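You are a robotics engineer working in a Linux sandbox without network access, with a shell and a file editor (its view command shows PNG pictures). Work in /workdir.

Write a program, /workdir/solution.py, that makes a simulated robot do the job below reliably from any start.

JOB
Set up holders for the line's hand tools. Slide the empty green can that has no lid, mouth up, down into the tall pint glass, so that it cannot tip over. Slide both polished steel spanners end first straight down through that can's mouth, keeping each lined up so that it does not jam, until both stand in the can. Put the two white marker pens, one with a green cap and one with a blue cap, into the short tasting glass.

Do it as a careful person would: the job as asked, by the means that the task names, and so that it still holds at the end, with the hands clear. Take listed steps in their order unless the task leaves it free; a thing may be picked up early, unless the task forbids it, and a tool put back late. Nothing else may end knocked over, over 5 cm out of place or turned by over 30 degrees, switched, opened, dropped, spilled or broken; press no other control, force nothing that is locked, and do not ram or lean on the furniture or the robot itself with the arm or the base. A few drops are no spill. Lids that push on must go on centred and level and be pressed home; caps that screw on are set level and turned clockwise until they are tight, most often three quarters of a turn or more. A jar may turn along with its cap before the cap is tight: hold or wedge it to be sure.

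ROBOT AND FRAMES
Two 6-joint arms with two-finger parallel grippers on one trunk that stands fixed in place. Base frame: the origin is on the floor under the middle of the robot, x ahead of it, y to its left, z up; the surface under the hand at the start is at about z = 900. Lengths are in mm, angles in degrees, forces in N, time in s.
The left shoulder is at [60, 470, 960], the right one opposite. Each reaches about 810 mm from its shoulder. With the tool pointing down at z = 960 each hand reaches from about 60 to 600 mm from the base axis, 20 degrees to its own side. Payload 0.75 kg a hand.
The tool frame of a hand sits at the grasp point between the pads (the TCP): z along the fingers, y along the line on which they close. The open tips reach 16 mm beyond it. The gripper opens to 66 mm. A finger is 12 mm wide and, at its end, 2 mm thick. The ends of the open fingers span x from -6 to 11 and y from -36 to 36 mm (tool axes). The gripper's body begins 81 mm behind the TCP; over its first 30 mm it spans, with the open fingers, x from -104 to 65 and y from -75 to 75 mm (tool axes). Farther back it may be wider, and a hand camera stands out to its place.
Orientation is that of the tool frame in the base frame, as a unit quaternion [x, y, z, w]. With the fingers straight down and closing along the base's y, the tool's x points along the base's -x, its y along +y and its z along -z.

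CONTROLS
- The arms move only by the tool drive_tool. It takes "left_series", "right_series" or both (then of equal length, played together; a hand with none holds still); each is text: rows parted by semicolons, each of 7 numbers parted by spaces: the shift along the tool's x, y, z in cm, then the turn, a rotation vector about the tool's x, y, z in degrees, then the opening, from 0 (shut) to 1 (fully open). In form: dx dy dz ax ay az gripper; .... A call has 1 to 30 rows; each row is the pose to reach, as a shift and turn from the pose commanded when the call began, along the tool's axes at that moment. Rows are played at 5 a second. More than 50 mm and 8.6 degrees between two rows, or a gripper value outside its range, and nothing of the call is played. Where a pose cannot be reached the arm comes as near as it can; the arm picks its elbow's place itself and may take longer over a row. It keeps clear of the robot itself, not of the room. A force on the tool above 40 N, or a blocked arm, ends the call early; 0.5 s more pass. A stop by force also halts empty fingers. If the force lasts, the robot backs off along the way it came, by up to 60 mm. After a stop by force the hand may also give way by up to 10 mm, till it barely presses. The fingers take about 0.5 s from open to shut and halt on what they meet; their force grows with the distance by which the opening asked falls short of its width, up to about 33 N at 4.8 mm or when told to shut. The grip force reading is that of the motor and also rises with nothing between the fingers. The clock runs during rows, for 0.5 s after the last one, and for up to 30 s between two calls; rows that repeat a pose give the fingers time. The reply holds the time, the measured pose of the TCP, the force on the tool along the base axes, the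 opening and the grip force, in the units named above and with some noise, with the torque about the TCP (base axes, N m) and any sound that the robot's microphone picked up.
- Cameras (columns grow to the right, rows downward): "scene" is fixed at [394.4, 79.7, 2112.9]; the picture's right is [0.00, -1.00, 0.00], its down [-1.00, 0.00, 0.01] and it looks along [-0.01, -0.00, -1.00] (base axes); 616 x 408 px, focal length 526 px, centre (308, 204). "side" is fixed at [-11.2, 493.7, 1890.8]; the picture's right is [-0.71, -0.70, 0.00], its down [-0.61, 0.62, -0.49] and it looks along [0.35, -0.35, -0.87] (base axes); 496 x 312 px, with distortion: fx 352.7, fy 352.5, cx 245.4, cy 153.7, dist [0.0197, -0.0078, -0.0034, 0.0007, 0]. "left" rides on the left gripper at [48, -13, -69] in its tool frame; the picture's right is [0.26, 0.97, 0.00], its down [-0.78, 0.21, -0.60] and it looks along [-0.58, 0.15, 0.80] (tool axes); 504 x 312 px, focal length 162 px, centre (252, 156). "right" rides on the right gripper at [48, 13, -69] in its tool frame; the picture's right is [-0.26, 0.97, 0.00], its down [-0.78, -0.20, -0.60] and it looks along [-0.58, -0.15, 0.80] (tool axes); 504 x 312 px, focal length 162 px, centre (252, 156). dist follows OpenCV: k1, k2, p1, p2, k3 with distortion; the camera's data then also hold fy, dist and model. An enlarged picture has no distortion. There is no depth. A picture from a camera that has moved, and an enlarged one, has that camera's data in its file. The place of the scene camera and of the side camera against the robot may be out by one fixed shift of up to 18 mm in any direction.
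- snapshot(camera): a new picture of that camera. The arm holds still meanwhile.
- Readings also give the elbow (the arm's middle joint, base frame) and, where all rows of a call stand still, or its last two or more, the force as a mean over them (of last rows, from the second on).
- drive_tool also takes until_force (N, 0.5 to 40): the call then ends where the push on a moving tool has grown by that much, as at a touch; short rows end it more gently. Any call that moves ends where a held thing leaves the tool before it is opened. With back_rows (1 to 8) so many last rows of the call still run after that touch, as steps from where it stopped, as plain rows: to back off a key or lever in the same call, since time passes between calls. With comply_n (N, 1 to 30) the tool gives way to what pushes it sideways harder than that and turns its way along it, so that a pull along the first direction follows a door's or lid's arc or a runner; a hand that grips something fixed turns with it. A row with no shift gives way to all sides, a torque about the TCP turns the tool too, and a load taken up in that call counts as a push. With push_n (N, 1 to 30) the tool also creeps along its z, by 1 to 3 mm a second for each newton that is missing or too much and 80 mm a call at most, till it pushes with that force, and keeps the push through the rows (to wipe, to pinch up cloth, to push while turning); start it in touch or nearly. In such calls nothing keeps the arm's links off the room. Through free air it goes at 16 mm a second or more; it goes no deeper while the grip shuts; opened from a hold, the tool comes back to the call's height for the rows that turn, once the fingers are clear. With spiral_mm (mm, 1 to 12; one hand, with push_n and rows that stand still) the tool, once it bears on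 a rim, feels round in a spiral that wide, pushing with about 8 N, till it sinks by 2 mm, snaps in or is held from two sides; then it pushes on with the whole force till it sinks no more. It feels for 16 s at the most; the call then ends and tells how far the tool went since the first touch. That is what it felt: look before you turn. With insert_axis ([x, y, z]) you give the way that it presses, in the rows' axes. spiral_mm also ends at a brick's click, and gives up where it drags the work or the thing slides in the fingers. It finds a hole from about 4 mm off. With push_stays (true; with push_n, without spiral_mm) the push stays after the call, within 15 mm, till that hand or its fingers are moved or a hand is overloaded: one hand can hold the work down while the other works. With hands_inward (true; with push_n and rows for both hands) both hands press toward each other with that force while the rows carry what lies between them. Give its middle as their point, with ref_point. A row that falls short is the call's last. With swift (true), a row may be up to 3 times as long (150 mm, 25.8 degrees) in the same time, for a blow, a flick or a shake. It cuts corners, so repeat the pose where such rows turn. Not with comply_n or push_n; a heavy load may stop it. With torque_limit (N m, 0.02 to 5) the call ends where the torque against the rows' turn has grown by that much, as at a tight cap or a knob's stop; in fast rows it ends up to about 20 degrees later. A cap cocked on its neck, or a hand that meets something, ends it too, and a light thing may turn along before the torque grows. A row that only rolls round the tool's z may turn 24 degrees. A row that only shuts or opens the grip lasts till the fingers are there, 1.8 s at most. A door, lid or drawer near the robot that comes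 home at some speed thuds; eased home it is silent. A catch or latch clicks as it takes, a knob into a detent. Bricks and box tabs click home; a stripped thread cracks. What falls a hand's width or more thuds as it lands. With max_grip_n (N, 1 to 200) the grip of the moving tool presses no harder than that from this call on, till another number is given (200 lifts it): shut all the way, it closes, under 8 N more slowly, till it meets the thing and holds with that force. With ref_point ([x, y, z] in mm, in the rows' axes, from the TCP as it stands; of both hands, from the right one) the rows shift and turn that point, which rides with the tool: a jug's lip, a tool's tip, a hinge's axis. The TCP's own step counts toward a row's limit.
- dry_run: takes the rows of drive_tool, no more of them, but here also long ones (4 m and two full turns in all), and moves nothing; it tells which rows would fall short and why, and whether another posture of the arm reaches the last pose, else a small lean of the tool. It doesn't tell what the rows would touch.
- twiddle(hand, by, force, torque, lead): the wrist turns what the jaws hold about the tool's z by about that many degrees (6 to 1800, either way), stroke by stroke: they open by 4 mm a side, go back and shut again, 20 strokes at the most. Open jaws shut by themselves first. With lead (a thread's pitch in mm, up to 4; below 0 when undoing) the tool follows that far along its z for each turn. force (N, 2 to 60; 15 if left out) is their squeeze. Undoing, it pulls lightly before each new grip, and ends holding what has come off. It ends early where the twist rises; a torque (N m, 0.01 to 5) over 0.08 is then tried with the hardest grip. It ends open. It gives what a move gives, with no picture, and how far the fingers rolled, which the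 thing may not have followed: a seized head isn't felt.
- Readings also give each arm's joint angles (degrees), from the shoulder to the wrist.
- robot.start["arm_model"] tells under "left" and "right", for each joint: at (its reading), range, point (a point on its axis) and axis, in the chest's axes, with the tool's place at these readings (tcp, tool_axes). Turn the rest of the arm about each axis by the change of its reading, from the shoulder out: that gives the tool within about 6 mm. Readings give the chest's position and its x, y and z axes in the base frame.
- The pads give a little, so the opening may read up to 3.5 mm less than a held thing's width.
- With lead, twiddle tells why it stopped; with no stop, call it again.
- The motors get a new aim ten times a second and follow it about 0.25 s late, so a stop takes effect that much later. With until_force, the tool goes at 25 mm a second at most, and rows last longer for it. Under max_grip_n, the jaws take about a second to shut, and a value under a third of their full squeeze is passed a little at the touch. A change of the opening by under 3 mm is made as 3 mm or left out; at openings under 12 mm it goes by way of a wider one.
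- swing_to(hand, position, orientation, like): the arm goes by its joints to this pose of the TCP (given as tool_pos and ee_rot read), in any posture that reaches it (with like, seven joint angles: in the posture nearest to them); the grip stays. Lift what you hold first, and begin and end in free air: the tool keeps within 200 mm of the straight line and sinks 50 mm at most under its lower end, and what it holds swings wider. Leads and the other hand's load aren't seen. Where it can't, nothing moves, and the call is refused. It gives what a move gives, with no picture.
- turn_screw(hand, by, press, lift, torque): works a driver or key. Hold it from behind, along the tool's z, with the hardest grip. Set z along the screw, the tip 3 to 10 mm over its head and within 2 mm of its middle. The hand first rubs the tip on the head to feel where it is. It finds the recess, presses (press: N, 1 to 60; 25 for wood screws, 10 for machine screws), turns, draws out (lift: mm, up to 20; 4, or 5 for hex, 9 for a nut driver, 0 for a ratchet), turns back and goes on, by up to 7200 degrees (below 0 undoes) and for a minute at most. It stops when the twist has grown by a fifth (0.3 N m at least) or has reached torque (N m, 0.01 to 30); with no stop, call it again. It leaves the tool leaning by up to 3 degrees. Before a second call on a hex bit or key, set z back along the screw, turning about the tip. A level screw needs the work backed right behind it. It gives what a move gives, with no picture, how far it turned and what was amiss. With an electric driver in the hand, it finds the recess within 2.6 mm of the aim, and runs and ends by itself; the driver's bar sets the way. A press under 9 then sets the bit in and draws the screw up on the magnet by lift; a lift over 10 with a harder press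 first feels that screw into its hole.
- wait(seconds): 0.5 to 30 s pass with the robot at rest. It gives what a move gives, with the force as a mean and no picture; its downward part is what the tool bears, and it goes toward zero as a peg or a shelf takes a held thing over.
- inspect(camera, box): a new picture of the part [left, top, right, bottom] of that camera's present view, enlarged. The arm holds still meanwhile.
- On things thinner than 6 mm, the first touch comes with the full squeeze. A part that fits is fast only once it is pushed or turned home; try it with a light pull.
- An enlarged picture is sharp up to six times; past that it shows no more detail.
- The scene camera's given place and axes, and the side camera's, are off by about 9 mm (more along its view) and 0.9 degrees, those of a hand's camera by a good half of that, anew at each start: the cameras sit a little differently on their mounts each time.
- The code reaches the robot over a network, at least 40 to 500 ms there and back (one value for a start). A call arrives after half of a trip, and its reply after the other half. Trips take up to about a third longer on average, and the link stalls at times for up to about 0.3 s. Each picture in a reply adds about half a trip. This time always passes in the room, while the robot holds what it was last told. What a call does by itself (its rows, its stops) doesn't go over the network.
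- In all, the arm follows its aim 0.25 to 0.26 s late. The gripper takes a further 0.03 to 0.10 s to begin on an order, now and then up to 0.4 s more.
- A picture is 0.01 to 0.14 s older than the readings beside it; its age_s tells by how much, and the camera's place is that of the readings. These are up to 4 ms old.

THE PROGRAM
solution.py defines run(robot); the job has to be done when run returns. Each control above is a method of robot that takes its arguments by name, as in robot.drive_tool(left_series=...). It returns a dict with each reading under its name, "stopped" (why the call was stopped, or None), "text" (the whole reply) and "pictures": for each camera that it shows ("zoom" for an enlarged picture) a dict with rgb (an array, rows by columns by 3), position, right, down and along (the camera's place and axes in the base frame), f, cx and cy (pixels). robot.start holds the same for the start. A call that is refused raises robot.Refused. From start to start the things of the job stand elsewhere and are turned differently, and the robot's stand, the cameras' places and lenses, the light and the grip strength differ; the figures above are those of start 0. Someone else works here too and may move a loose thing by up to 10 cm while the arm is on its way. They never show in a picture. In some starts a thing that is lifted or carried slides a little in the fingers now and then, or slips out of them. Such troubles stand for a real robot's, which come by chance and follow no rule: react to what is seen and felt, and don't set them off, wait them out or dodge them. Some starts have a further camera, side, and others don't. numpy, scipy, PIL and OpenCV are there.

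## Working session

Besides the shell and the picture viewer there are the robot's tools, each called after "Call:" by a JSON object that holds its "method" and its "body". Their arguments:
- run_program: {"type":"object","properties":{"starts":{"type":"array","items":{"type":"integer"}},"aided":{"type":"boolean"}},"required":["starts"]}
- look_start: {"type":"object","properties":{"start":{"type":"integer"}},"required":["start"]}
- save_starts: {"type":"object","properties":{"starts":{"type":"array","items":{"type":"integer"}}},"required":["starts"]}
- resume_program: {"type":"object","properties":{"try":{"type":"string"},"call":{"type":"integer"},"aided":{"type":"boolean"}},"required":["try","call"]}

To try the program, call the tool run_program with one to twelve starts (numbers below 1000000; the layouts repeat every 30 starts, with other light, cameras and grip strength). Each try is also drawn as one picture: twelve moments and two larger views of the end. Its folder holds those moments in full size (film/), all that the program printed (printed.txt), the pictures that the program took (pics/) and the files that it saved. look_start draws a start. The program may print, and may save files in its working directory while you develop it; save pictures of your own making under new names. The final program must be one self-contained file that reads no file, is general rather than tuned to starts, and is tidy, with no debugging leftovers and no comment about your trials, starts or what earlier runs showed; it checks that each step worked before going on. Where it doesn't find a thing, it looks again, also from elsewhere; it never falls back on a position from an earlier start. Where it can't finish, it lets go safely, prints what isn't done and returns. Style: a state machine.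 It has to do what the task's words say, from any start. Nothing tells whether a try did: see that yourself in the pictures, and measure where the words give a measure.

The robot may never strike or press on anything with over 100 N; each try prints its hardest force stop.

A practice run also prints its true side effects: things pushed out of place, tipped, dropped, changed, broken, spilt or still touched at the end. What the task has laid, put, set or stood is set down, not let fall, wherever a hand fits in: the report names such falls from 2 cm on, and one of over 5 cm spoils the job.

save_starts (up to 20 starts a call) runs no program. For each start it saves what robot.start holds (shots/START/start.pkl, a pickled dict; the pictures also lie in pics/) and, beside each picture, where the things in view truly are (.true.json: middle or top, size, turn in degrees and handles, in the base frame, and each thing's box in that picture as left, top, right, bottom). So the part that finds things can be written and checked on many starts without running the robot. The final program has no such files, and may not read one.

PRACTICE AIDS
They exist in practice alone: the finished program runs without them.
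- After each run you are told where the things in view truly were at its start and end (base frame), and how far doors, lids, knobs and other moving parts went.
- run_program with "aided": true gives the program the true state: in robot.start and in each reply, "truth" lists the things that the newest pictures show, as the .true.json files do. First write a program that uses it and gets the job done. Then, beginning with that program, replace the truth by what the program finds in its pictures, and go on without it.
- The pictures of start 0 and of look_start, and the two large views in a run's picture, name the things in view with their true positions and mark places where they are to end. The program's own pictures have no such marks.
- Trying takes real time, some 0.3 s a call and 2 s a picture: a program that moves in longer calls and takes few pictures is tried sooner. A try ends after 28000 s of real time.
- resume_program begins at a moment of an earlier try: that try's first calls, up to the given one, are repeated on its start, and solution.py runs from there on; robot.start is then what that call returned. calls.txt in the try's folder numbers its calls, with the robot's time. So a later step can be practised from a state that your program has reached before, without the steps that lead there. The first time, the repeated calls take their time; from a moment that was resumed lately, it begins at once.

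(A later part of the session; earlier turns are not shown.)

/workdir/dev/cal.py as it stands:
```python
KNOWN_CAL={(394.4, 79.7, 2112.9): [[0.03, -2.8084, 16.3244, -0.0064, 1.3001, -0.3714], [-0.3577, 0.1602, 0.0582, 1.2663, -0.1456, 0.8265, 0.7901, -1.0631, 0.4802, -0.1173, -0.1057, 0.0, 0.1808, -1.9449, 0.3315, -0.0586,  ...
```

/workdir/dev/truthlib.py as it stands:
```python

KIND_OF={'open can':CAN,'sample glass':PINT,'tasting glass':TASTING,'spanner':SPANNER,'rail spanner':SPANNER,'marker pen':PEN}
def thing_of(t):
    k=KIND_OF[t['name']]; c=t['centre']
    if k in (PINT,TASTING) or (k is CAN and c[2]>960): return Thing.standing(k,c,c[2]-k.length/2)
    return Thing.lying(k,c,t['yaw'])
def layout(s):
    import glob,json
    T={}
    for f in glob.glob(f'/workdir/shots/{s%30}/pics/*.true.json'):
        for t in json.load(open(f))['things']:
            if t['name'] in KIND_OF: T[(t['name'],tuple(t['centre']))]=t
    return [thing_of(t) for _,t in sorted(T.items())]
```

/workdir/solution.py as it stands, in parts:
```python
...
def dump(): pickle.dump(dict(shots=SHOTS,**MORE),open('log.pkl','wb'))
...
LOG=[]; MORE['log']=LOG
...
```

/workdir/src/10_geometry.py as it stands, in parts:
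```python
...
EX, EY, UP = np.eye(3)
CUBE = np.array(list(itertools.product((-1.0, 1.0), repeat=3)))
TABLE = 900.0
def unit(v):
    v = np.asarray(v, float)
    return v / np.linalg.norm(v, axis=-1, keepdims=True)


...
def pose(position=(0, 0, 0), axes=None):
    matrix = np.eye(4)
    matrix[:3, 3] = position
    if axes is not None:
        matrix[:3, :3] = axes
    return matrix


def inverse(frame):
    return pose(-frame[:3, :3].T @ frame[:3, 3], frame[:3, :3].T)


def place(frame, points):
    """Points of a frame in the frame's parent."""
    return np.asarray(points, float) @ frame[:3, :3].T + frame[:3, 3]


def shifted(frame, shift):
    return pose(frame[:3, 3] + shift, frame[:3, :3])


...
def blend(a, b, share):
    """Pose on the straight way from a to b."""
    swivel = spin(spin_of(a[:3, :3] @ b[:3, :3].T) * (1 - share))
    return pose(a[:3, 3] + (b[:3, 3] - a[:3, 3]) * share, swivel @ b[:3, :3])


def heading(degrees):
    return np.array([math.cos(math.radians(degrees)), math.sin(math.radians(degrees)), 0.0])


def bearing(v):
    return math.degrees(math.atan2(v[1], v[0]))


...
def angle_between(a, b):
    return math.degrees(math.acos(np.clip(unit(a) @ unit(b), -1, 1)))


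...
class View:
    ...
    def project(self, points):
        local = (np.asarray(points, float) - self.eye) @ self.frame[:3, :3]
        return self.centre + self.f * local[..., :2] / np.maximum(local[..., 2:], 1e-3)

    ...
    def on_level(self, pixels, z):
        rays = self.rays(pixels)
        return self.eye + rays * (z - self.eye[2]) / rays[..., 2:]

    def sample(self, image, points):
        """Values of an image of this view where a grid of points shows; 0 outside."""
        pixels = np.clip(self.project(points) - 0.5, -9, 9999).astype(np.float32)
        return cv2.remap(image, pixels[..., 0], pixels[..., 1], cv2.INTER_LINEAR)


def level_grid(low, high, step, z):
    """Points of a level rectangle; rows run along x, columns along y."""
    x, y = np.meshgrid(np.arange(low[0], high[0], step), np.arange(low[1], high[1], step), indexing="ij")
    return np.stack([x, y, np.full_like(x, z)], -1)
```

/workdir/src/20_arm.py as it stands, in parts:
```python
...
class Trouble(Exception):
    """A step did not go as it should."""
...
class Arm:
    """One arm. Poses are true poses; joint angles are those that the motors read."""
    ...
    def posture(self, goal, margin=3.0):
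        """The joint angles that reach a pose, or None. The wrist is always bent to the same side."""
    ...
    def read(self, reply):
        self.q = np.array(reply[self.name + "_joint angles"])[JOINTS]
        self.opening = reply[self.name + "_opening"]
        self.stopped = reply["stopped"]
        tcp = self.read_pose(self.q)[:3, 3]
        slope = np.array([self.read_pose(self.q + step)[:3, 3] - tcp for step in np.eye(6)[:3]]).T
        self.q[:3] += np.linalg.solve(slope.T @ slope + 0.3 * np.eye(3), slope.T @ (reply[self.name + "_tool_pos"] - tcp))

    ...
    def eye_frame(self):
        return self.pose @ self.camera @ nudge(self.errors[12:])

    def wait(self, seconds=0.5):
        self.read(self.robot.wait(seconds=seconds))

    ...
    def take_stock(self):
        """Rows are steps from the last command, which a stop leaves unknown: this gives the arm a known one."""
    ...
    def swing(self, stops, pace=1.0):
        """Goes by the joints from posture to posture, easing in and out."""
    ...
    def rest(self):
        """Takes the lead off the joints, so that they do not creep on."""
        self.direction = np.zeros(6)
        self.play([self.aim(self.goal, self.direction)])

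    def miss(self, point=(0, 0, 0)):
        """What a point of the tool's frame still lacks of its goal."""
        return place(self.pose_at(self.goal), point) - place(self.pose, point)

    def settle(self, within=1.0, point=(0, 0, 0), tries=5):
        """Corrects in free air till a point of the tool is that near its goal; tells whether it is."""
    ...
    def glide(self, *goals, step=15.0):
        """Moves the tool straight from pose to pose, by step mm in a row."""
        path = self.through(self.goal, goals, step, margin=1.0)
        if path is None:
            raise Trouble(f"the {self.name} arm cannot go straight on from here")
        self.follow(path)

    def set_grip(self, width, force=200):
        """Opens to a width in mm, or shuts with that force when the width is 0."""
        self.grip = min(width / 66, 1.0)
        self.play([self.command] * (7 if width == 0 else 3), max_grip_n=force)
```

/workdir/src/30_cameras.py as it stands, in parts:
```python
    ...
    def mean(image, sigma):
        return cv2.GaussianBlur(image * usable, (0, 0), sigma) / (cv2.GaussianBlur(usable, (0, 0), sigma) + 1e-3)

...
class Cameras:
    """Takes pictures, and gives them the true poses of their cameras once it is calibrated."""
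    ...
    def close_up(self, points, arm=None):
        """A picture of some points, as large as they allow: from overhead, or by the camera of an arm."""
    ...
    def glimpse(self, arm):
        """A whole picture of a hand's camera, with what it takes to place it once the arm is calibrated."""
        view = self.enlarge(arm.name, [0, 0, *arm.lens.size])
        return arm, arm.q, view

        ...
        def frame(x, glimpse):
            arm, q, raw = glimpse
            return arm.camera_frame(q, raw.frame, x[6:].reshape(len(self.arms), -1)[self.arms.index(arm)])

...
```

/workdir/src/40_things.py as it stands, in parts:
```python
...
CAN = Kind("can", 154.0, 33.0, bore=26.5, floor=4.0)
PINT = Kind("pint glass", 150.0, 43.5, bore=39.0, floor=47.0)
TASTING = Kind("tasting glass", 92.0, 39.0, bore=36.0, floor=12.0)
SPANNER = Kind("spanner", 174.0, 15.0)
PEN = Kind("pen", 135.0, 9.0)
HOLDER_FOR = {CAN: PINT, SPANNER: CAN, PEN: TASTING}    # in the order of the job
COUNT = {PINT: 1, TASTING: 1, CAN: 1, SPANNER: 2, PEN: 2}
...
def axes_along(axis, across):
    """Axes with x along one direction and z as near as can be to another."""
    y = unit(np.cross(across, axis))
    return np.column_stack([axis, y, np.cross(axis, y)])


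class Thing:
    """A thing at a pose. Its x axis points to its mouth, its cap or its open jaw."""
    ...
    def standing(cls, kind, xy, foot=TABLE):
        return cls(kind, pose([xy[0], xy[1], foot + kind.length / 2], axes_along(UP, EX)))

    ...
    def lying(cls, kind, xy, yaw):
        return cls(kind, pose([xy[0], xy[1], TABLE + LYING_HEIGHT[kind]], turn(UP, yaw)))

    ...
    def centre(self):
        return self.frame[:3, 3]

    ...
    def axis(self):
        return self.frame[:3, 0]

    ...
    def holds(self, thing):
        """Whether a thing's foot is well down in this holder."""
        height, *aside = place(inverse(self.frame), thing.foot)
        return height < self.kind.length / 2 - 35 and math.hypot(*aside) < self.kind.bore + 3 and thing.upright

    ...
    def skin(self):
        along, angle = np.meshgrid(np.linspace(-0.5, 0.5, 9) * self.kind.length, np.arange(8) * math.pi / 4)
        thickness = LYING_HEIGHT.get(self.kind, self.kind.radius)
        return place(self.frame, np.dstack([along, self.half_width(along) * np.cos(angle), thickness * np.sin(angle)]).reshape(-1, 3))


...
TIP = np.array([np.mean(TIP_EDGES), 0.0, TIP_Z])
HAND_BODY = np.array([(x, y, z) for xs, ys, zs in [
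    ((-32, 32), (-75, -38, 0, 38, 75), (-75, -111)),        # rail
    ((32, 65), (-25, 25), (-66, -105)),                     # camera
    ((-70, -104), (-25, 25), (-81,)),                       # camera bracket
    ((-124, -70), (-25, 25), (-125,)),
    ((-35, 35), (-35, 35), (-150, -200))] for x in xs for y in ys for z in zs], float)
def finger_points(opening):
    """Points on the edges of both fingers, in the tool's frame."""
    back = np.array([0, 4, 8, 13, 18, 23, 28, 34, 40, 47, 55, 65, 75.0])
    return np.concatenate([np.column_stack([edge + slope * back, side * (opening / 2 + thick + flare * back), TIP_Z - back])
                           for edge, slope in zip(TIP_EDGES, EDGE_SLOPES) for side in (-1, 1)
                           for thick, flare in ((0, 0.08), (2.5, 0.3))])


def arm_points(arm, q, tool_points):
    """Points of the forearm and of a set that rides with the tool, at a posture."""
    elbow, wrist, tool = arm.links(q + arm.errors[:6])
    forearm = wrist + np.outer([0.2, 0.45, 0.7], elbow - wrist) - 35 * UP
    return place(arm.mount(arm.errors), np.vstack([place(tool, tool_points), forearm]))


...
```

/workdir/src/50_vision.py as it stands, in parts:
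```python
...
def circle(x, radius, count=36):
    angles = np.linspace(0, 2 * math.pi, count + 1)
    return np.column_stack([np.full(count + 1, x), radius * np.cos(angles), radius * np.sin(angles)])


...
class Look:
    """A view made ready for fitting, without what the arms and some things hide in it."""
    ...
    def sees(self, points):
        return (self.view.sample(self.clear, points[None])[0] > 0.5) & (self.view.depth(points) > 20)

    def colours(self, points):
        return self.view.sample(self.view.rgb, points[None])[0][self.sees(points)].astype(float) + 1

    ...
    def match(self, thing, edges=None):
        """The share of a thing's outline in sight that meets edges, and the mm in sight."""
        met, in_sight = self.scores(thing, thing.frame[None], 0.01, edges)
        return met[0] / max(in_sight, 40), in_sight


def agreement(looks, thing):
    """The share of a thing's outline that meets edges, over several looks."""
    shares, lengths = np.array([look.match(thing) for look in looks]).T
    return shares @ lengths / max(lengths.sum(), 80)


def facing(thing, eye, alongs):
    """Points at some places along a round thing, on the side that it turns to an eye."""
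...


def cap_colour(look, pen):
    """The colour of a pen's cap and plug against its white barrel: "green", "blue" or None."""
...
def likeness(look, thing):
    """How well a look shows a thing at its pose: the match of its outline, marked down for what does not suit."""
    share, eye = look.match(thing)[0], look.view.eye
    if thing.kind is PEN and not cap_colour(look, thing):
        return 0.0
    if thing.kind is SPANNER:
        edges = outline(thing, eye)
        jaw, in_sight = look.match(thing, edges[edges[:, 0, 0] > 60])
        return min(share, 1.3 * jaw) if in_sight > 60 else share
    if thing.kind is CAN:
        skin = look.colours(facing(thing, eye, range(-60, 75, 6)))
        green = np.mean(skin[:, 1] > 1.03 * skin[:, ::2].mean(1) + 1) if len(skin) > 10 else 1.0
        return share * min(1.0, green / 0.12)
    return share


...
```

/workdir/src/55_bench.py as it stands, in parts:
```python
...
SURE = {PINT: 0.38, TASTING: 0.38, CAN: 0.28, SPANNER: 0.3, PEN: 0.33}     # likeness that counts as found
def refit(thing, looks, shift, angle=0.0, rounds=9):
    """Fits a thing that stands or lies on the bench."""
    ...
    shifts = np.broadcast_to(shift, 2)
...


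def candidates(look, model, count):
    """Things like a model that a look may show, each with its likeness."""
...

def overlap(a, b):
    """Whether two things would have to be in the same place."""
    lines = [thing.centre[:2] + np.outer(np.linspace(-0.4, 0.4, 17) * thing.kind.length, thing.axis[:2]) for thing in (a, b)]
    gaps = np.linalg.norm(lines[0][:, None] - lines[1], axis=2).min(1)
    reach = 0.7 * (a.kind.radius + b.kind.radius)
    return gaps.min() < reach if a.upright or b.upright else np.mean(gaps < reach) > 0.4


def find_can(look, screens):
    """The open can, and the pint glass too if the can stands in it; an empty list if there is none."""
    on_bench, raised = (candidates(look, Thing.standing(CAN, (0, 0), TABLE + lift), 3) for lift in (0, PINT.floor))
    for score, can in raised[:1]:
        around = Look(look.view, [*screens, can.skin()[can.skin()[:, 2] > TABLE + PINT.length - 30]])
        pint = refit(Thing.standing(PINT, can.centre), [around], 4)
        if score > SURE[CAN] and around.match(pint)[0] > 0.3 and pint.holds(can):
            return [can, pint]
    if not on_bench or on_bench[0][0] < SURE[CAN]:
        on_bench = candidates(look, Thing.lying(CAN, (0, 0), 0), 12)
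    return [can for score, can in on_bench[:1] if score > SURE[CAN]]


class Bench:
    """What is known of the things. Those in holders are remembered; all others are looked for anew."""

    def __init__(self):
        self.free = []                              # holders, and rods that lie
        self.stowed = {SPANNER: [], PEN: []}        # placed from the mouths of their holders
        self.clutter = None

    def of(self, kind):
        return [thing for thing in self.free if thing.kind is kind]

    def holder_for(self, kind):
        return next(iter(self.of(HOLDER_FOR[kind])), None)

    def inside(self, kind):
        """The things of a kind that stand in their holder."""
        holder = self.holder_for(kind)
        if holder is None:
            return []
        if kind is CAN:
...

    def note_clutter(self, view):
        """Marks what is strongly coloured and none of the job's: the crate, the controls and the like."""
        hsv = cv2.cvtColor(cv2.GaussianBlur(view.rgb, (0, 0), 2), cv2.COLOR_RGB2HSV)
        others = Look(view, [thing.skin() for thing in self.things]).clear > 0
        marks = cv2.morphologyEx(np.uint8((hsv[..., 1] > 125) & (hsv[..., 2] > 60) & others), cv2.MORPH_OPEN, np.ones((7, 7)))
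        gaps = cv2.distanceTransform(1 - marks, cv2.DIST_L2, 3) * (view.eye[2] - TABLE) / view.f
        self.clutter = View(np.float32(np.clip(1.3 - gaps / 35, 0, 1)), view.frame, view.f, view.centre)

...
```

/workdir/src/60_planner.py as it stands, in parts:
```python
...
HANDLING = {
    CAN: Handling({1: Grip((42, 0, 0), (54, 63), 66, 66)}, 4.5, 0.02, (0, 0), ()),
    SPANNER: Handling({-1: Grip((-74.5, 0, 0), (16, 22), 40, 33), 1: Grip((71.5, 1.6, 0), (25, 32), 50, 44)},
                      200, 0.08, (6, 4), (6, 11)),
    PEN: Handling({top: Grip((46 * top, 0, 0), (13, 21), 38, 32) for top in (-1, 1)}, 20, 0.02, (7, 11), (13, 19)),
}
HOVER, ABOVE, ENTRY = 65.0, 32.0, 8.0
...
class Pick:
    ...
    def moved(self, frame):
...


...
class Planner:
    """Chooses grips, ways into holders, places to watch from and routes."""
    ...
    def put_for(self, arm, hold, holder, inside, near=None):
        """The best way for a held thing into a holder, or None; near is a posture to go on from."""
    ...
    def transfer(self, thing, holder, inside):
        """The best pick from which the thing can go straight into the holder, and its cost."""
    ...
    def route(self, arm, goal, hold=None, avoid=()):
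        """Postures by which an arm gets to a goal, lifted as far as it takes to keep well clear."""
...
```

```bash
cd /workdir; cat > dev/sub.py <<'E'
def sub(p,*pairs):
    p='/workdir/src/'+[f for f in __import__('os').listdir('/workdir/src') if f.startswith(str(p))][0]
    s=open(p).read()
    for a,b in pairs:
        assert s.count(a)==1,(p,a,s.count(a))
        s=s.replace(a,b)
    open(p,'w').write(s)
E
python3 - <<'E'
import sys; sys.path.insert(0,'dev')
from sub import sub
sub(50,('''        skin = look.colours(facing(thing, eye, range(-60, 75, 6)))
        green = np.mean(skin[:, 1] > 1.03 * skin[:, ::2].mean(1) + 1) if len(skin) > 10 else 1.0
        return share * min(1.0, green / 0.12)
''','''        parts = [look.colours(points) for points in (facing(thing, eye, range(-60, 75, 6)), place(thing.frame, circle(66, 31.5)))]
        green = max((np.mean(part[:, 1] > 1.03 * part[:, ::2].mean(1) + 1) for part in parts if len(part) > 10), default=1.0)
        return share * min(1.0, green / 0.12)
'''))
s=open('src/55_bench.py').read()
a=s.index("def overlap(")
s=s[:a]+'''def overlap(a, b):
    """Whether two things would have to be in the same place."""
    lines = [thing.centre[:2] + np.outer(np.linspace(-0.4, 0.4, 17) * thing.kind.length, thing.axis[:2]) for thing in (a, b)]
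    gaps = np.linalg.norm(lines[0][:, None] - lines[1], axis=2).min(1)
    reach = 0.55 * (a.kind.radius + b.kind.radius)
    return gaps.min() < reach if a.upright or b.upright else np.mean(gaps < reach) > 0.4


def sight(thing, views, shift, hiding=()):
    """A thing as some views show it, within about that shift of where it was; None if it is not there."""
    looks = [Look(view, hiding) for view in views]
    if thing.upright:
        lean = 2.0 * (thing.foot[2] > TABLE + 20)
        seen = fit(thing, looks, [1.5 * (len(views) > 1), shift, shift, 0, lean, lean])
    else:
        seen = refit(thing, looks, shift, shift / 2)
    return seen if max(likeness(look, seen) for look in looks) > 0.8 * SURE[thing.kind] else None


def sight_held(thing, grip, views, hiding=()):
    """A held thing as some views show it, though it may have slid or turned about its grip; None if they do not."""
    looks = [Look(view, hiding) for view in views]
    pivot, close, far = pose(grip, thing.frame[:3, :3]), [4, 3, 3, 3, 6, 6], [14, 5, 6, 6, 20, 20]
    guesses = [fit(start, looks, close, pivot) for start in (thing, fit(thing, looks, far, pivot, 12))]
    seen = max(guesses, key=lambda guess: agreement(looks, guess) + 0.02 * (guess is guesses[0]))
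    return seen if agreement(looks, seen) > 0.27 else None


def find_can(view):
    """The open can, and the pint glass too if the can stands in it; an empty list if there is none."""
    look = Look(view)
    on_bench, raised = (candidates(look, Thing.standing(CAN, (0, 0), TABLE + lift), 3) for lift in (0, PINT.floor))
    for score, can in raised[:1]:
        pint = sight(Thing.standing(PINT, can.centre), [view], 4, [can])
        if score > 0.8 * SURE[CAN] and pint and pint.holds(can):
            return [can, pint]
    if not on_bench or on_bench[0][0] < SURE[CAN]:
        on_bench = candidates(look, Thing.lying(CAN, (0, 0), 0), 12)
    return [can for score, can in on_bench[:1] if score > SURE[CAN]]


def leaning_in(holder, kind, foot, toward, top=1, across=EX):
    """A rod that stands on a holder's floor, that far from its middle, and points to a place."""
    foot = holder.end(-1) + holder.kind.floor * holder.axis + foot
    up = unit(toward - foot)
    return Thing(kind, pose(foot + up * kind.length / 2, axes_along(top * up, across)))


def pens_in(glass, views):
    """The pens that stand in a glass, one of each colour at most."""
    looks, best = [Look(view) for view in views], {}
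    for top, way, (foot, rim) in itertools.product((-1, 1), range(0, 360, 45), ((10, 18), (-12, 27))):
        guess = leaning_in(glass, PEN, foot * heading(way), glass.end() + rim * heading(way), top)
        pen = fit(guess, looks, [2.5, 8, 8, 0, 7, 7], rounds=7)
        met = sum(np.prod(look.match(pen)) for look in looks)
        colour = next(filter(None, (cap_colour(look, pen) for look in looks)), None)
        if colour and glass.holds(pen) and agreement(looks, pen) > 0.3 and met > best.get(colour, [0])[0]:
            best[colour] = met, pen
    return [pen for _, pen in best.values()]


def spanner_in(can, view):
    """A spanner in the can, placed by the glint of its head in the dark mouth as seen from above; or None."""
    mouth = can.end()
    grid = level_grid(mouth - 30, mouth + 30, 0.5, mouth[2])
    grey = cv2.GaussianBlur(view.sample(view.rgb, grid).mean(2), (0, 0), 1)
    radius = np.linalg.norm(grid - mouth, axis=2)
    contrast = np.hypot(*np.gradient(grey)) / np.percentile(grey[(radius > 26) & (radius < 29)], 75)
    glints = (contrast > 0.06) & (radius < 23)
    if glints.sum() < 120:
        return None
    points = view.on_level(view.project(grid[glints]), mouth[2] + 14)
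    weights = contrast[glints] ** 2
    thin = np.linalg.eigh(np.cov(points[:, :2].T, aweights=weights))[1][:, 0]
    return leaning_in(can, SPANNER, 0, np.average(points, 0, weights), across=np.append(thin, 0))


class Bench:
    """What is known of the things."""

    def __init__(self):
        self.free = []                              # holders, and rods that lie
        self.stowed = {SPANNER: [], PEN: []}        # placed from the mouths of their holders
        self.clutter = None

    def of(self, kind):
        return [thing for thing in self.free if thing.kind is kind]

    def holder_for(self, kind):
        return next(iter(self.of(HOLDER_FOR[kind])), None)

    def inside(self, kind):
        """The things of a kind that stand in their holder."""
        holder = self.holder_for(kind)
        if holder is None:
            return []
        if kind is CAN:
            return [can for can in self.of(CAN) if holder.holds(can)]
        return [thing.moved(pose(holder.end())) for thing in self.stowed[kind]]

    def contents(self, holder):
        return [thing for kind, vessel in HOLDER_FOR.items() if vessel is holder.kind for thing in self.inside(kind)]

    def waiting(self, kind):
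        return [thing for thing in self.of(kind) if thing not in self.inside(kind)]

    @property
    def things(self):
        return self.free + self.inside(SPANNER) + self.inside(PEN)

    def replace(self, old, new=None):
        self.free = [thing for thing in self.free if thing is not old] + [new] * (new is not None)

    def stow(self, kind, rods):
        self.stowed[kind] = [rod.moved(pose(-self.holder_for(kind).end())) for rod in rods]

    def missing(self):
        """The kinds of which not all things are accounted for."""
        return [kind for kind, count in COUNT.items() if len(self.of(kind)) + len(self.stowed.get(kind, ())) < count]

    def recheck(self, view):
        """Forgets the things that are no longer where they were, as far as a view can tell."""
        look = Look(view)
        for thing in list(self.free):
            if look.sees(thing.skin()).mean() > 0.7:
                self.replace(thing, sight(thing, [view], 5, self.contents(thing)))

    def search(self, view, kinds):
        """Adds what a view shows of some kinds. A rod that turns up on the bench is not in its holder."""
        if CAN in kinds:
            for thing in find_can(view):
                self.replace(next(iter(self.of(thing.kind)), None), thing)
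        look = Look(view, self.of(CAN) + self.inside(PEN))
        for kind in (PINT, TASTING, PEN, SPANNER):
            if kind in kinds and len(self.of(kind)) < COUNT[kind]:
                model = Thing.standing(kind, (0, 0)) if kind.bore else Thing.lying(kind, (0, 0), 0)
                for score, thing in candidates(look, model, 4 if kind.bore else 24):
                    clash = any(overlap(thing, other) and not thing.holds(other) for other in self.free)
                    if score > SURE[kind] and len(self.of(kind)) < COUNT[kind] and not clash:
                        self.free.append(thing)
        for kind, stowed in self.stowed.items():
            del stowed[COUNT[kind] - len(self.of(kind)):]

'''+s[s.index("    def note_clutter("):].replace("Look(view, [thing.skin() for thing in self.things])","Look(view, self.things)")
open('src/55_bench.py','w').write(s+"\n\n")
E
cat > src/80_job.py <<'E'
# ------------------------------------------------------------------ the job

State = enum.Enum("State", "CALIBRATE SURVEY SEARCH CHOOSE APPROACH GRASP CARRY ALIGN INSERT RELEASE VERIFY "
                           "RECOVER SET_DOWN FINISH DONE")
MOST_ATTEMPTS = 8       # picks for the things of one kind
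MOST_RETRIES = 5        # new goes at its holder with a thing in hand


class Job:
    """The state machine: each state is the method of its name, and returns the next state."""

    def __init__(self, robot):
        self.arms = [Arm(robot, name) for name in ("left", "right")]
        self.cameras = Cameras(robot, self.arms)
        self.bench = Bench()
        self.planner = Planner(self.arms, self.bench)
        self.worker, self.watcher = self.arms
        self.thing = self.pick = self.put = None    # the thing being moved, as it lay, and the plans for it
        self.hold = None                            # None while the hand is empty
        self.way_out = []                           # poses by which the worker gets back into free air
        self.lookouts = []                          # headings from which the watcher has looked at this thing
        self.attempts = collections.Counter()
        self.retries = self.setbacks = 0
        self.calibrated, self.given_up = False, []

    def step(self, state):
        try:
            return getattr(self, state.name.lower())()
        except (Trouble, self.cameras.robot.Refused) as trouble:
            print(f"{state.name.lower()}: {trouble}")
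            self.setbacks += 1
            return State.RECOVER if self.setbacks < 6 else State.FINISH

    # helpers

    @property
    def handling(self):
        return HANDLING[self.thing.kind]

    @property
    def grip(self):
        return self.handling.grips[self.pick.hold.top]

    @property
    def holder(self):
        return self.bench.holder_for(self.thing.kind)

    @property
    def held(self):
        return self.hold.thing.moved(self.worker.pose)

    def other(self, arm):
        return self.arms[1 - self.arms.index(arm)]

    def travel(self, arm, goal):
        """Takes an arm to a posture, clear of the things and of the other arm."""
        other = self.other(arm)
        hold = self.hold if arm is self.worker else None
        if np.abs(goal - arm.goal).max() > 0.01:
            avoid = arm_points(other, other.q, riders(None if hold else self.hold))
            arm.swing(self.planner.route(arm, goal, hold, avoid), 0.7 if hold else 1.0)
            arm.rest()

    def go_home(self):
        for arm in sorted(self.arms, key=lambda arm: arm is self.worker):
            self.travel(arm, arm.home)

    def leave(self):
        """Takes the worker along its way out."""
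        while self.way_out:
            self.worker.glide(self.way_out.pop(0), step=8)

    def let_go(self, width):
        self.hold, self.worker.load = None, 0.0
        self.worker.set_grip(width)
        if self.worker.opening < width - 6:
            raise Trouble("the fingers did not open")

    def check_hold(self):
        if self.worker.opening < 0.5 * self.grip.widths[0]:
            raise Trouble(f"the {self.thing.kind.name} has slipped out of the fingers")

    def update_hold(self, views, hiding=()):
        """Measures how the thing sits in the fingers; tells whether the views show it."""
        self.check_hold()
        seen = sight_held(self.held, place(self.held.frame, self.grip.spot), views, hiding)
        if seen:
            self.hold = Hold(seen, self.worker.pose, self.hold.top)
        return seen is not None

    def plan_put(self, near=None):
        self.put = self.planner.put_for(self.worker, self.hold, self.holder, self.bench.inside(self.thing.kind), near)
        if self.put is None:
            raise Trouble(f"held like this, the {self.thing.kind.name} cannot be got into the {self.holder.kind.name}")

    def try_again(self, state, reason):
        print(f"{self.thing.kind.name}: {reason}")
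        self.retries += 1
        self.leave()
        return state if self.retries <= MOST_RETRIES else State.SET_DOWN

    # states

    def calibrate(self):
        """Both hands look at the bench from several postures, to learn where they truly are."""
        overview, glimpses = self.cameras.overview(), []
        for outward in (0, 8, -8):
            for arm in self.arms:
                for q in CALIBRATION_POSTURES + [outward, 0, 0, 0, 0, 0]:
                    arm.swing([q])
                    arm.rest()
                    glimpses.append(self.cameras.glimpse(arm))
                arm.swing([arm.home])
            good = [arm for arm, _, _ in self.cameras.calibrate(overview, glimpses)]
            if min(map(good.count, self.arms)) >= 5:
                self.calibrated = True
                return State.SURVEY
        print("the hands' cameras could not be matched with the overhead camera")
        return State.FINISH

    def survey(self):
        """With both arms at home, finds all things from overhead."""
        self.go_home()
        view = self.cameras.overview()
        self.bench.recheck(view)
        self.bench.search(view, self.bench.missing() + [SPANNER, PEN])
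        self.bench.note_clutter(view)
        return State.CHOOSE if self.bench.missing() == self.given_up or not self.bench.missing() else State.SEARCH

    def search(self):
        """Looks for what is missing: from overhead with an arm moved aside, and through that arm's camera."""
        for arm in self.arms:
            for q in SEARCH_POSTURES:
                for camera in (arm, None):
                    if self.bench.missing():
                        self.travel(arm, q)
                        self.bench.search(self.cameras.overview(camera), self.bench.missing())
            self.travel(arm, arm.home)
        self.given_up = self.bench.missing()
        return State.CHOOSE

    def choose(self):
        """Takes the next thing in the job's order, and plans its transfer."""
        for kind in HOLDER_FOR:
            holder = self.bench.holder_for(kind)
            if holder is None or self.attempts[kind] >= MOST_ATTEMPTS or (kind is SPANNER and not self.bench.inside(CAN)):
                continue
            self.planner.blocked_lanes = []
            plans = [(*self.planner.transfer(thing, holder, self.bench.inside(kind)), thing) for thing in self.bench.waiting(kind)]
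            self.pick, _, self.thing = min(plans, key=lambda plan: plan[1], default=(None, None, None))
            if self.pick:
                self.worker, self.watcher = self.pick.arm, self.other(self.pick.arm)
                self.attempts[kind] += 1
                self.retries = self.setbacks = 0
                self.lookouts = []
                return State.APPROACH
        return State.FINISH

    def approach(self):
        """Brings the open fingers round the thing, checking its place before each move."""
        arm, kind = self.worker, self.thing.kind
        self.travel(arm, self.pick.hover)
        arm.grip = self.pick.width / 66
        for station, step, within in ((1, 12, 1.2), (2, 4, 2.8 if kind is SPANNER else 1.2)):
            span = np.vstack([self.thing.skin() + 12 * corner for corner in CUBE])
            for camera in (None, arm) if kind is CAN else (arm, None):
                seen = sight(self.thing, [self.cameras.close_up(span, camera)], 6)
                if seen:
                    break
            else:
                raise Trouble(f"the {kind.name} is no longer where it was")
            self.pick = self.pick.moved(seen.frame @ inverse(self.thing.frame))
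            self.bench.replace(self.thing, seen)
            self.thing = seen
            arm.glide(self.pick.way[station - 1], step=4)
            self.way_out = self.pick.way[station - 1::-1]
            arm.glide(self.pick.way[station], step=step)
            arm.settle(within, TIP, 5 if station == 1 else 2)
        return State.GRASP

    def grasp(self):
        """Shuts the fingers, lifts the thing, and looks how it sits in them."""
        arm, kind = self.worker, self.thing.kind
        arm.set_grip(0, self.handling.force)
        if not self.grip.widths[0] < arm.opening < self.grip.widths[1]:
            self.planner.failed_grips[kind, self.pick.hold.top] += 1
            raise Trouble(f"the fingers shut to {arm.opening:.0f} mm, which is no good grip on the {kind.name}")
        self.hold = Hold(self.pick.hold.thing.moved(self.pick.way[-1]), arm.pose, self.pick.hold.top)
        arm.load = self.handling.mass
        self.bench.replace(self.thing)
        self.way_out = [self.pick.lift]
        self.leave()
        span = np.vstack([self.held.skin() + 20 * corner for corner in CUBE])
        self.update_hold([self.cameras.close_up(span, camera) for camera in (arm, None)])
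        return State.CARRY

    def carry(self):
        """Takes the thing upright over its holder, and the other hand to where it sees both."""
        self.travel(self.watcher, self.watcher.home)
        self.plan_put()
        self.travel(self.worker, self.put.above)
        self.check_hold()
        avoid = np.vstack([arm_points(self.worker, q, riders(self.hold)) for q in self.put.path])
        lookout = self.planner.lookout(self.watcher, self.holder.end() + 55 * UP, self.put.yaw, avoid, self.lookouts)
        if lookout is not None:
            self.travel(self.watcher, lookout)
            self.lookouts.append(bearing(self.holder.end() - self.watcher.eye_frame[:3, 3]))
        return State.ALIGN

    def align(self):
        """Measures thing and holder together and corrects, first well above the mouth and then just over it."""
        arm, kind, station = self.worker, self.thing.kind, 0
        for _ in range(7):
            span = np.vstack([self.holder.end() - 20 * UP + 48 * CUBE, self.held.top + 25 * CUBE])
            views = [self.cameras.close_up(span, camera) for camera in (self.watcher, None)]
            if not self.update_hold(views):
                return self.try_again(State.CARRY, "it is not seen in the fingers")
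            holder = sight(self.holder, views, 5, [self.held, *self.bench.inside(kind)])
            if holder is None:
                self.find_holder()
                return self.try_again(State.CARRY, "its holder is not where it was")
            self.bench.replace(self.holder, holder)
            self.plan_put(arm.q)
            if np.abs(self.put.above - arm.q).max() > 30:
                return self.try_again(State.CARRY, "it takes another posture")
            wanted = self.hold.thing.moved(self.put.way[station])
            if np.linalg.norm((wanted.foot - self.held.foot) * [1, 1, 0.3]) < 3 and angle_between(wanted.axis, self.held.axis) < 3:
                if station == 1:
                    return State.INSERT
                station = 1
            low = wanted.foot[2] - self.held.foot[2]
            arm.glide(*[shifted(arm.pose, low * UP)] * (low > 6), self.put.way[station], step=6)
            self.way_out = self.put.way[:1]
            arm.settle(1.5, self.hold.foot)
        return self.try_again(State.CARRY, "it does not come into line")

    def find_holder(self):
        """Looks for the holder round where it was."""
        holder = self.holder
        around = holder.centre + [150, 150, 80] * CUBE
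        self.bench.replace(holder)
        for camera in (None, self.watcher):
            self.bench.search(self.cameras.close_up(around, camera), [holder.kind])
            if self.holder:
                return
        self.bench.replace(None, holder)
        raise Trouble(f"the {holder.kind.name} is not to be seen")

    def insert(self):
        """Slides the thing down in short moves, and backs out if the hand stays behind."""
        arm, way = self.worker, self.put.way
        floor = self.hold.thing.moved(way[-1]).foot[2]
        for begin, end, stride in ((way[1], way[2], 9), (way[2], way[3], 14)):
            count = math.ceil(np.linalg.norm(end[:3, 3] - begin[:3, 3]) / stride)
            for i in range(count):
                arm.glide(blend(begin, end, (i + 1) / count), step=4)
                self.check_hold()
                if arm.miss(self.hold.foot)[2] < -9:
                    if self.held.foot[2] - floor < 15:
                        arm.glide(shifted(arm.pose, -3 * UP))
                        return State.RELEASE
                    self.planner.blocked_lanes.append((self.hold.thing.moved(way[1]).foot - self.holder.end()) * [1, 1, 0])
                    self.way_out = way[2::-1] if begin is way[2] else way[1::-1]
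                    return self.try_again(State.ALIGN, "it met something on its way down")
        return State.RELEASE

    def release(self):
        """Opens the fingers and draws them back; from the can they first have to rise over its neck."""
        here, back = self.worker.pose, heading(self.put.yaw + 180)
        steps = [(0, 50), (45, 70)] if self.thing.kind is CAN else [(28, 8), (60, 45)]
        self.way_out = [shifted(here, away * back + up * UP) for away, up in steps]
        self.let_go(self.grip.after)
        self.leave()
        self.worker.grip = 1.0
        return State.VERIFY

    def verify(self):
        """With the worker out of the way, looks whether the thing stands in its holder."""
        kind = self.thing.kind
        inside = self.bench.inside(kind)
        expected = self.pick.hold.thing.moved(self.put.way[-1])
        self.bench.free.append(expected)
        self.travel(self.worker, self.worker.home)
        self.bench.replace(expected)
        views = [self.cameras.close_up(self.holder.end() + 70 * CUBE, camera) for camera in (None, self.watcher)]
        if kind is CAN:
            can = sight(Thing.standing(CAN, self.holder.centre, TABLE + PINT.floor), views, 5)
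            self.bench.replace(None, can)
        elif holder := sight(self.holder, views, 5):
            self.bench.replace(self.holder, holder)
            if kind is PEN:
                self.bench.stow(PEN, max(inside, pens_in(holder, views), key=len))
            elif spanner := spanner_in(holder, views[0]):
                self.bench.stow(SPANNER, inside + [spanner])
        if len(self.bench.inside(kind)) <= len(inside):
            print(f"{kind.name}: it is not seen in its holder")
        return State.SURVEY

    def recover(self):
        """Gets the worker back into free air. A thing that it still holds is to be put back."""
        for arm in self.arms:
            arm.wait()
            if arm.lost:
                arm.take_stock()
        if not self.calibrated:
            return State.CALIBRATE
        if self.hold and self.worker.opening > 0.5 * self.grip.widths[0]:
            self.leave()
            return State.SET_DOWN
        fell_in = self.hold and self.put and np.linalg.norm((self.held.foot - self.holder.end())[:2]) < self.holder.kind.bore
        if self.worker.grip == 0:
            self.let_go(self.grip.after if fell_in else self.pick.width)
        self.leave()
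        self.worker.grip = 1.0
        return State.VERIFY if fell_in else State.SURVEY

    def set_down(self):
        """Puts the thing back where it was taken from."""
        arm = self.worker
        self.travel(self.watcher, self.watcher.home)
        down = self.thing.frame @ inverse(self.hold.thing.frame)
        down = shifted(down, max(0, TABLE - place(down, finger_points(arm.opening))[:, 2].min()) * UP)
        if arm.posture(down) is None or arm.posture(shifted(down, HOVER * UP)) is None:
            down = self.pick.way[-1]
        self.travel(arm, arm.posture(shifted(down, HOVER * UP)))
        self.way_out = [shifted(down, HOVER * UP)]
        arm.glide(down, step=6)
        self.way_out = [down @ inverse(self.pick.way[-1]) @ at for at in self.pick.way[1::-1]]
        self.let_go(self.pick.width)
        self.bench.replace(None, self.thing)
        self.leave()
        arm.grip = 1.0
        return State.SURVEY

    def finish(self):
        """Clears the hands, and tells what is not done."""
        for action in [self.set_down] * bool(self.hold) + [self.go_home]:
            try:
                action()
            except (Trouble, self.cameras.robot.Refused) as trouble:
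                print(f"finish: {trouble}")
        undone = [f"{COUNT[kind] - len(self.bench.inside(kind))} {kind.name}(s) not in the {holder.name}"
                  for kind, holder in HOLDER_FOR.items() if len(self.bench.inside(kind)) < COUNT[kind]]
        print("not done: " + "; ".join(undone) if undone else "done")
        return State.DONE


def run(robot):
    job, state = Job(robot), State.CALIBRATE
    while state is not State.DONE:
        state = job.step(state)
E
python3 - <<'E'
import sys; sys.path.insert(0,'/workdir/dev')
from sub import sub
sub(40,('''class Hold:''','''def riders(hold=None):
    """Points that ride with the tool: the hand, the open fingers and what they hold."""
    return np.vstack([HAND_BODY, finger_points(66)[::4]] + ([hold.thing.skin()] if hold else []))


class Hold:'''))
sub(60,("        hand = np.vstack([HAND_BODY, finger_points(66)[::4]])\n",""),("arm_points(arm, q, hand)","arm_points(arm, q, riders())"),
 ("        riders = np.vstack([HAND_BODY, finger_points(66)[::4]] + ([hold.thing.skin()] if hold else []))\n","        riding = riders(hold)\n"),("* share, riders)","* share, riding)"))
E
tail -c 200 src/60_planner.py | cat -A | tail -4; df -h /workdir | tail -1; du -sh runs
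```

```text
            raise Trouble(f"no clear route for the {arm.name} arm")$
        return [b for a, b in zip([arm.q] + stops, stops) if np.abs(b - a).max() > 0.01]$
$
$
/dev/vda        252G  2.1G   80G   3% /
572M	runs
```

```bash
cd /workdir; python3 - <<'E'
import sys; sys.path.insert(0,'/workdir/dev')
from sub import sub
sub(80,('''                self.lookouts = []
                return''','''                self.put, self.lookouts = None, []
                return'''),
('''        self.let_go(self.grip.after)
        self.leave()
        self.worker.grip = 1.0
        return State.VERIFY
''','''        self.bench.put_in(self.hold.thing.moved(self.put.way[-1]))
        self.let_go(self.grip.after)
        self.leave()
        self.worker.grip = 1.0
        return State.VERIFY
'''),
('''        kind = self.thing.kind
        inside = self.bench.inside(kind)
        expected = self.pick.hold.thing.moved(self.put.way[-1])
        self.bench.free.append(expected)
        self.travel(self.worker, self.worker.home)
        self.bench.replace(expected)
        views = [self.cameras.close_up(self.holder.end() + 70 * CUBE, camera) for camera in (None, self.watcher)]
        if kind is CAN:
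            can = sight(Thing.standing(CAN, self.holder.centre, TABLE + PINT.floor), views, 5)
            self.bench.replace(None, can)
        elif holder := sight(self.holder, views, 5):
            self.bench.replace(self.holder, holder)
            if kind is PEN:
                self.bench.stow(PEN, max(inside, pens_in(holder, views), key=len))
            elif spanner := spanner_in(holder, views[0]):
                self.bench.stow(SPANNER, inside + [spanner])
        if len(self.bench.inside(kind)) <= len(inside):
''','''        kind = self.thing.kind
        *earlier, expected = self.bench.inside(kind)
        self.travel(self.worker, self.worker.home)
        views = [self.cameras.close_up(self.holder.end() + 60 * CUBE, camera) for camera in (None, self.watcher)]
        if kind is CAN:
            self.bench.replace(expected, sight(expected, views, 5))
        elif holder := sight(self.holder, views, 5):
            self.bench.replace(self.holder, holder)
            if kind is PEN:
                self.bench.stow(PEN, max(earlier, pens_in(holder, views), key=len))
            else:
                spanner = spanner_in(holder, views[0])
                self.bench.stow(SPANNER, earlier + [spanner] if spanner else earlier)
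        if len(self.bench.inside(kind)) <= len(earlier):
'''),
('''        fell_in = self.hold and self.put and np.linalg.norm((self.held.foot - self.holder.end())[:2]) < self.holder.kind.bore
        if self.worker.grip == 0:
            self.let_go(self.grip.after if fell_in else self.pick.width)
        self.leave()
        self.worker.grip = 1.0
        return State.VERIFY if fell_in else State.SURVEY
''','''        if self.hold and self.put and np.linalg.norm((self.held.foot - self.holder.end())[:2]) < self.holder.kind.bore:
            return State.RELEASE        # it has slipped out right over its holder
        if self.worker.grip == 0:
            self.let_go(self.pick.width)
        self.leave()
        self.worker.grip = 1.0
        return State.SURVEY
'''))
sub(55,('''    def missing(self):''','''    def put_in(self, thing):
        if thing.kind is CAN:
            self.free.append(thing)
        else:
            self.stow(thing.kind, self.inside(thing.kind) + [thing])

    def missing(self):'''))
E
cat > dev/harness.py <<'E'


# ---- development harness
import pickle,time,traceback
np.set_printoptions(precision=1,suppress=True,linewidth=200)
SHOTS=[]; LOG=[]; MORE=dict(log=LOG); NOW=dict(state='')
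class Spy:
    def __init__(s,robot):
        s.r=robot; s.start=robot.start; s.Refused=robot.Refused; s.truth=robot.start.get('truth'); s.last=robot.start; s.n=0
    def __getattr__(s,name):
        def call(**k):
            r=getattr(s.r,name)(**k); s.n+=1
            if r.get('truth'): s.truth=r['truth']
            s.last=r
            if r.get('stopped'): note('STOP',name,r['stopped'])
            for line in r.get('text','').split('\n'):
                if 'sound' in line or 'heard' in line: note('SOUND',line[:120])
            return r
        return call
def note(*a): LOG.append(f"{NOW['robot'].n:4d} {NOW['robot'].last['clock']:6.1f} "+' '.join(str(x) for x in a))
def start_key(robot): return tuple(round(float(x),1) for x in robot.start['pictures']['scene']['position'])
def shot_of(view):
    for i,s in enumerate(SHOTS):
        if s['id'] is view.rgb: return i
    d={k:v for k,v in view.__dict__.items()}; d['rgb']=cv2.imencode('.png',view.rgb)[1]
    SHOTS.append(dict(label=NOW['state'],view=d,id=view.rgb,truth=NOW['robot'].truth,n=NOW['robot'].n,drawn=[])); return len(SHOTS)-1
def true_near(thing):
    ts=[t for t in NOW['robot'].truth or [] if KIND_OF.get(t['name']) is thing.kind]
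    t=min(ts,key=lambda t:np.linalg.norm(t['centre']-thing.centre),default=None)
    return '' if t is None else f"true-est {t['centre']-thing.centre} tilt {t.get('tilt')}"
CALLS=[]; MORE['calls']=CALLS
def watch(name,vi):
    f=globals()[name]
    def g(*a,**k):
        r=f(*a,**k); views=a[vi] if isinstance(a[vi],list) else [a[vi]]; ids=[shot_of(v) for v in views]
        res=[t for t in (r if isinstance(r,list) else [r]) if t is not None]
        pack=lambda t:(t.kind.name,t.frame)
        hiding=a[3] if len(a)>3 else ()
        for i in ids: SHOTS[i]['drawn']+= [pack(t) for t in res]
        CALLS.append(dict(name=name,ids=ids,thing=pack(a[0]) if isinstance(a[0],Thing) else None,res=[pack(t) for t in res],hiding=[pack(t) for t in hiding],arg=a[1] if name=='sight_held' else a[2] if name=='sight' else None,state=NOW['state']))
        if NOW['state']!='SURVEY' or not res:
          note('  ',name,ids,*[f"{t.kind.name[:3]} m{[round(float(Look(v,hiding).match(t)[0]),2) for v in views]}"+(f" d{t.centre-a[0].centre} a{angle_between(t.axis,a[0].axis):.0f}" if name[:5]=='sight' else f" top{t.top-a[0].end()}" if name[-3:]=='_in' else '')+' '+true_near(t) for t in res] or ['NONE '+(a[0].kind.name if isinstance(a[0],Thing) else '')])
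        return r
    globals()[name]=g
watch('sight',1); watch('sight_held',2); watch('pens_in',1); watch('spanner_in',1)
_search=Bench.search
def _s(self,view,kinds):
    _search(self,view,kinds); i=shot_of(view); SHOTS[i]['drawn']=[(t.kind.name,t.frame) for t in self.things]; L=Look(view)
    note('   search',i,[(t.kind.name[:3],round(float(likeness(L,t)),2)) for t in self.free],'missing',[k.name for k in self.missing()])
Bench.search=_s
_glide=Arm.glide
def _g(self,*a,**k):
    _glide(self,*a,**k)
    if NOW['state']=='INSERT': NOW.setdefault('lags',[]).append(round(float(self.miss(NOW['job'].hold.foot)[2])))
Arm.glide=_g
_print=print
def print(*a): _print(*a); note('PRINT',*a)
def run(robot):
    robot=NOW['robot']=Spy(robot); job=NOW['job']=Job(robot); state=State.CALIBRATE; MORE['truth0']=robot.truth; t0=time.time()
    e=KNOWN_CAL.get(start_key(robot))
    if e:
        job.cameras.errors=np.array(e[0]); job.calibrated=True; state=State.SURVEY
        for a,x in zip(job.arms,e[1:]): a.errors=np.array(x)
    try:
        while state is not State.DONE:
            NOW['state']=state.name; old=state
            state=HOOK(job,state) if 'HOOK' in globals() else job.step(state)
            if old is State.CALIBRATE: MORE.update(err=[job.cameras.errors]+[a.errors for a in job.arms],key=start_key(robot))
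            a=job.worker; x=''
            if old is State.CHOOSE and job.pick: x=f"{job.thing.kind.name} {a.name} top {job.pick.hold.top} pitch {180-angle_between(job.pick.hold.up,UP):.0f} cost {job.pick.cost:.1f}"
            if old in (State.APPROACH,State.GRASP): x=f"miss {a.miss(TIP)} op {a.opening}"
            if old is State.INSERT: x=f"lags {NOW.pop('lags',[])} op {a.opening} miss {a.miss()}"
            note(old.name,x)
    except Exception:
        _print(traceback.format_exc()[-900:]); note(traceback.format_exc())
    finally:
        MORE['truth1']=robot.truth; _print(f"clock {robot.last['clock']:.0f} real {time.time()-t0:.0f}")
        for s in SHOTS: s.pop('id')
        pickle.dump(dict(shots=SHOTS,**MORE),open('log.pkl','wb')); open('log.txt','w').write('\n'.join(LOG)+'\n')
E
cat dev/mkcal.py; cat > dev/build.sh <<'E'
#!/bin/bash
# development build: program + logging harness (+ experiment hooks)
cd /workdir; cat src/*.py dev/cal.py dev/truthlib.py dev/harness.py "$@" > solution.py; python3 -m pyflakes solution.py 2>/dev/null; python3 -c "import solution"
E
chmod +x dev/build.sh; dev/build.sh
```

```text
"""collects calibrations of earlier runs into dev/cal.py (dev only)"""
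import pickle,glob,re,numpy as np
out={}
for f in sorted(glob.glob('/workdir/runs/*/log.pkl')):
    d=pickle.load(open(f,'rb'))
    if not isinstance(d,dict) or 'err' not in d: continue
    k=d.get('key')
    if k is None:
        s=int(re.search(r'start(\d+)',f).group(1))
        st=pickle.load(open(f'/workdir/shots/{s}/start.pkl','rb')); k=tuple(st['pictures']['scene']['position'])
    out[tuple(round(float(x),1) for x in k)]=[[round(float(x),4) for x in e] for e in d['err']]
open('/workdir/dev/cal.py','w').write('KNOWN_CAL='+repr(out)+'\n')
print(len(out))
```

Call:
{"method": "run_program", "body": {"starts": [3], "aided": true}}

```text
start 3: the program crashed; ended at 0 s after 1 calls; force stops 0; side effects: none; picture: runs/020_start3/film.png
truly, at the start (base frame, mm): open can middle [469.0, 39.0, 977.0], turned -84.0 degrees; sample glass middle [634.0, 240.0, 975.0], turned 101.0 degrees; spanner middle [487.0, 190.0, 904.0], turned -150.0 degrees; rail spanner middle [308.0, 245.0, 904.0], turned 73.0 degrees; marker pen middle [359.0, -304.0, 909.0], turned 56.0 degrees; tasting glass middle [632.0, -98.0, 946.0], turned -24.0 degrees; marker pen middle [312.0, -154.0, 909.0], turned 144.0 degrees; can tab middle [535.0, -619.0, 1054.0], turned to -0.0 degrees (shut 0.0, open 85.0); pilsner can middle [524.0, -620.0, 978.0], turned -85.0 degrees; green start button middle [600.0, -443.0, 967.0], slid to -0.0 (shut 0.0, open 5.0); red stop button middle [600.0, -517.0, 967.0], slid to -0.0 (shut 0.0, open 5.0); dark ale can middle [612.0, -661.0, 1023.0], turned 28.0 degrees; dark ale can middle [524.0, -740.0, 978.0], turned -50.0 degrees; emergency stop middle [665.0, -524.0, 985.0], slid to 0.0 (shut 0.0, open 7.0); speed dial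 middle [663.0, -446.0, 971.0], turned to 0.0 degrees (shut -60.0, open 60.0); batch card middle [600.0, -310.0, 901.0], turned 0.0 degrees
truly, at the end (base frame, mm): open can middle [469.0, 39.0, 977.0], turned -84.0 degrees; sample glass middle [634.0, 240.0, 975.0], turned 101.0 degrees; spanner middle [487.0, 190.0, 904.0], turned -150.0 degrees; rail spanner middle [308.0, 245.0, 904.0], turned 73.0 degrees; marker pen middle [359.0, -304.0, 909.0], turned 56.0 degrees; tasting glass middle [632.0, -98.0, 946.0], turned -24.0 degrees; marker pen middle [312.0, -154.0, 909.0], turned 144.0 degrees; can tab middle [535.0, -619.0, 1054.0], turned to -0.0 degrees (shut 0.0, open 85.0); pilsner can middle [524.0, -620.0, 978.0], turned -85.0 degrees; green start button middle [600.0, -443.0, 967.0], slid to -0.0 (shut 0.0, open 5.0); red stop button middle [600.0, -517.0, 967.0], slid to -0.0 (shut 0.0, open 5.0); dark ale can middle [612.0, -661.0, 1023.0], turned 28.0 degrees; dark ale can middle [524.0, -740.0, 978.0], turned -50.0 degrees; emergency stop middle [665.0, -524.0, 985.0], slid to 0.0 (shut 0.0, open 7.0); speed dial middle [663.0, -446.0, 971.0], turned to 0.0 degrees (shut -60.0, open 60.0); batch card middle [600.0, -310.0, 901.0], turned 0.0 degrees
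truly, parts that move: can tab turns from 0 (shut) to 85 (open) degrees: -0 at the start, -0 to -0 on the way, -0 at the end; green start button slides from 0 (shut) to 5 (open) mm: -0 at the start, -0 to -0 on the way, -0 at the end; red stop button slides from 0 (shut) to 5 (open) mm: -0 at the start, -0 to -0 on the way, -0 at the end; emergency stop slides from 0 (shut) to 7 (open) mm: 0 at the start, 0 to 0 on the way, 0 at the end; speed dial turns from -60 (shut) to 60 (open) degrees: 0 at the start, 0 to 0 on the way, 0 at the end
^^^
  File "solution.py", line 536, in mosaic
    part = self.enlarge(camera, [*corner, *(corner + tile)])
  File "solution.py", line 499, in enlarge
    arm.read(reply)
    ~~~~~~~~^^^^^^^
  File "solution.py", line 277, in read
    self.q = np.array(reply[self.name + "_joint angles"])[JOINTS]
                      ~~~~~^^^^^^^^^^^^^^^^^^^^^^^^^^^^^
KeyError: 'left_joint angles'

Traceback (most recent call last):
  File "solution.py", line 1822, in run
    state=HOOK(job,state) if 'HOOK' in globals() else job.step(state)
                                                      ~~~~~~~~^^^^^^^
  File "solution.py", line 1419, in step
    return getattr(self, state.name.lower())()
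           ~~~~~~~~~~~~~~~~~~~~~~~~~~~~~~~~~^^
  File "solution.py", line 1515, in survey
    view = self.cameras.overview()
  File "solution.py", line 549, in overview
    return self.screened(self.mosaic("scene", self.lens.moved(self.scene_frame())), None)
                         ~~~~~~~~~~~^^^^^^^^^^^^^^^^^^^^^^^^^^^^^^^^^^^^^^^^^^^^^^
  File "solution.py", line 536, in mosaic
    part = self.enlarge(camera, [*corner, *(corner + tile)])
  File "solution.py", line 499, in enlarge
    arm.read(reply)
    ~~~~~~~~^^^^^^^
  File "solution.py", line 277, in read
    self.q = np.array(reply[self.name + "_joint angles"])[JOINTS]
                      ~~~~~^^^^^^^^^^^^^^^^^^^^^^^^^^^^^
KeyError: 'left_joint angles'

During handling of the above exception, another exception occurred:

Traceback (most recent call last):
  File "solution.py", line 1830, in run
    _print(traceback.format_exc()[-900:]); note(traceback.format_exc())
                                           ~~~~^^^^^^^^^^^^^^^^^^^^^^^^
  File "solution.py", line 1775, in note
    def note(*a): LOG.append(f"{NOW['robot'].n:4d} {NOW['robot'].last['clock']:6.1f} "+' '.join(str(x) for x in a))
                                                    ~~~~~~~~~~~~~~~~~^^^^^^^^^
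KeyError: 'clock'

During handling of the above exception, another exception occurred:

Traceback (most recent call last):
  File "solution.py", line 1832, in run
    MORE['truth1']=robot.truth; _print(f"clock {robot.last['clock']:.0f} real {time.time()-t0:.0f}")
                                                ~~~~~~~~~~^^^^^^^^^
KeyError: 'clock'
```

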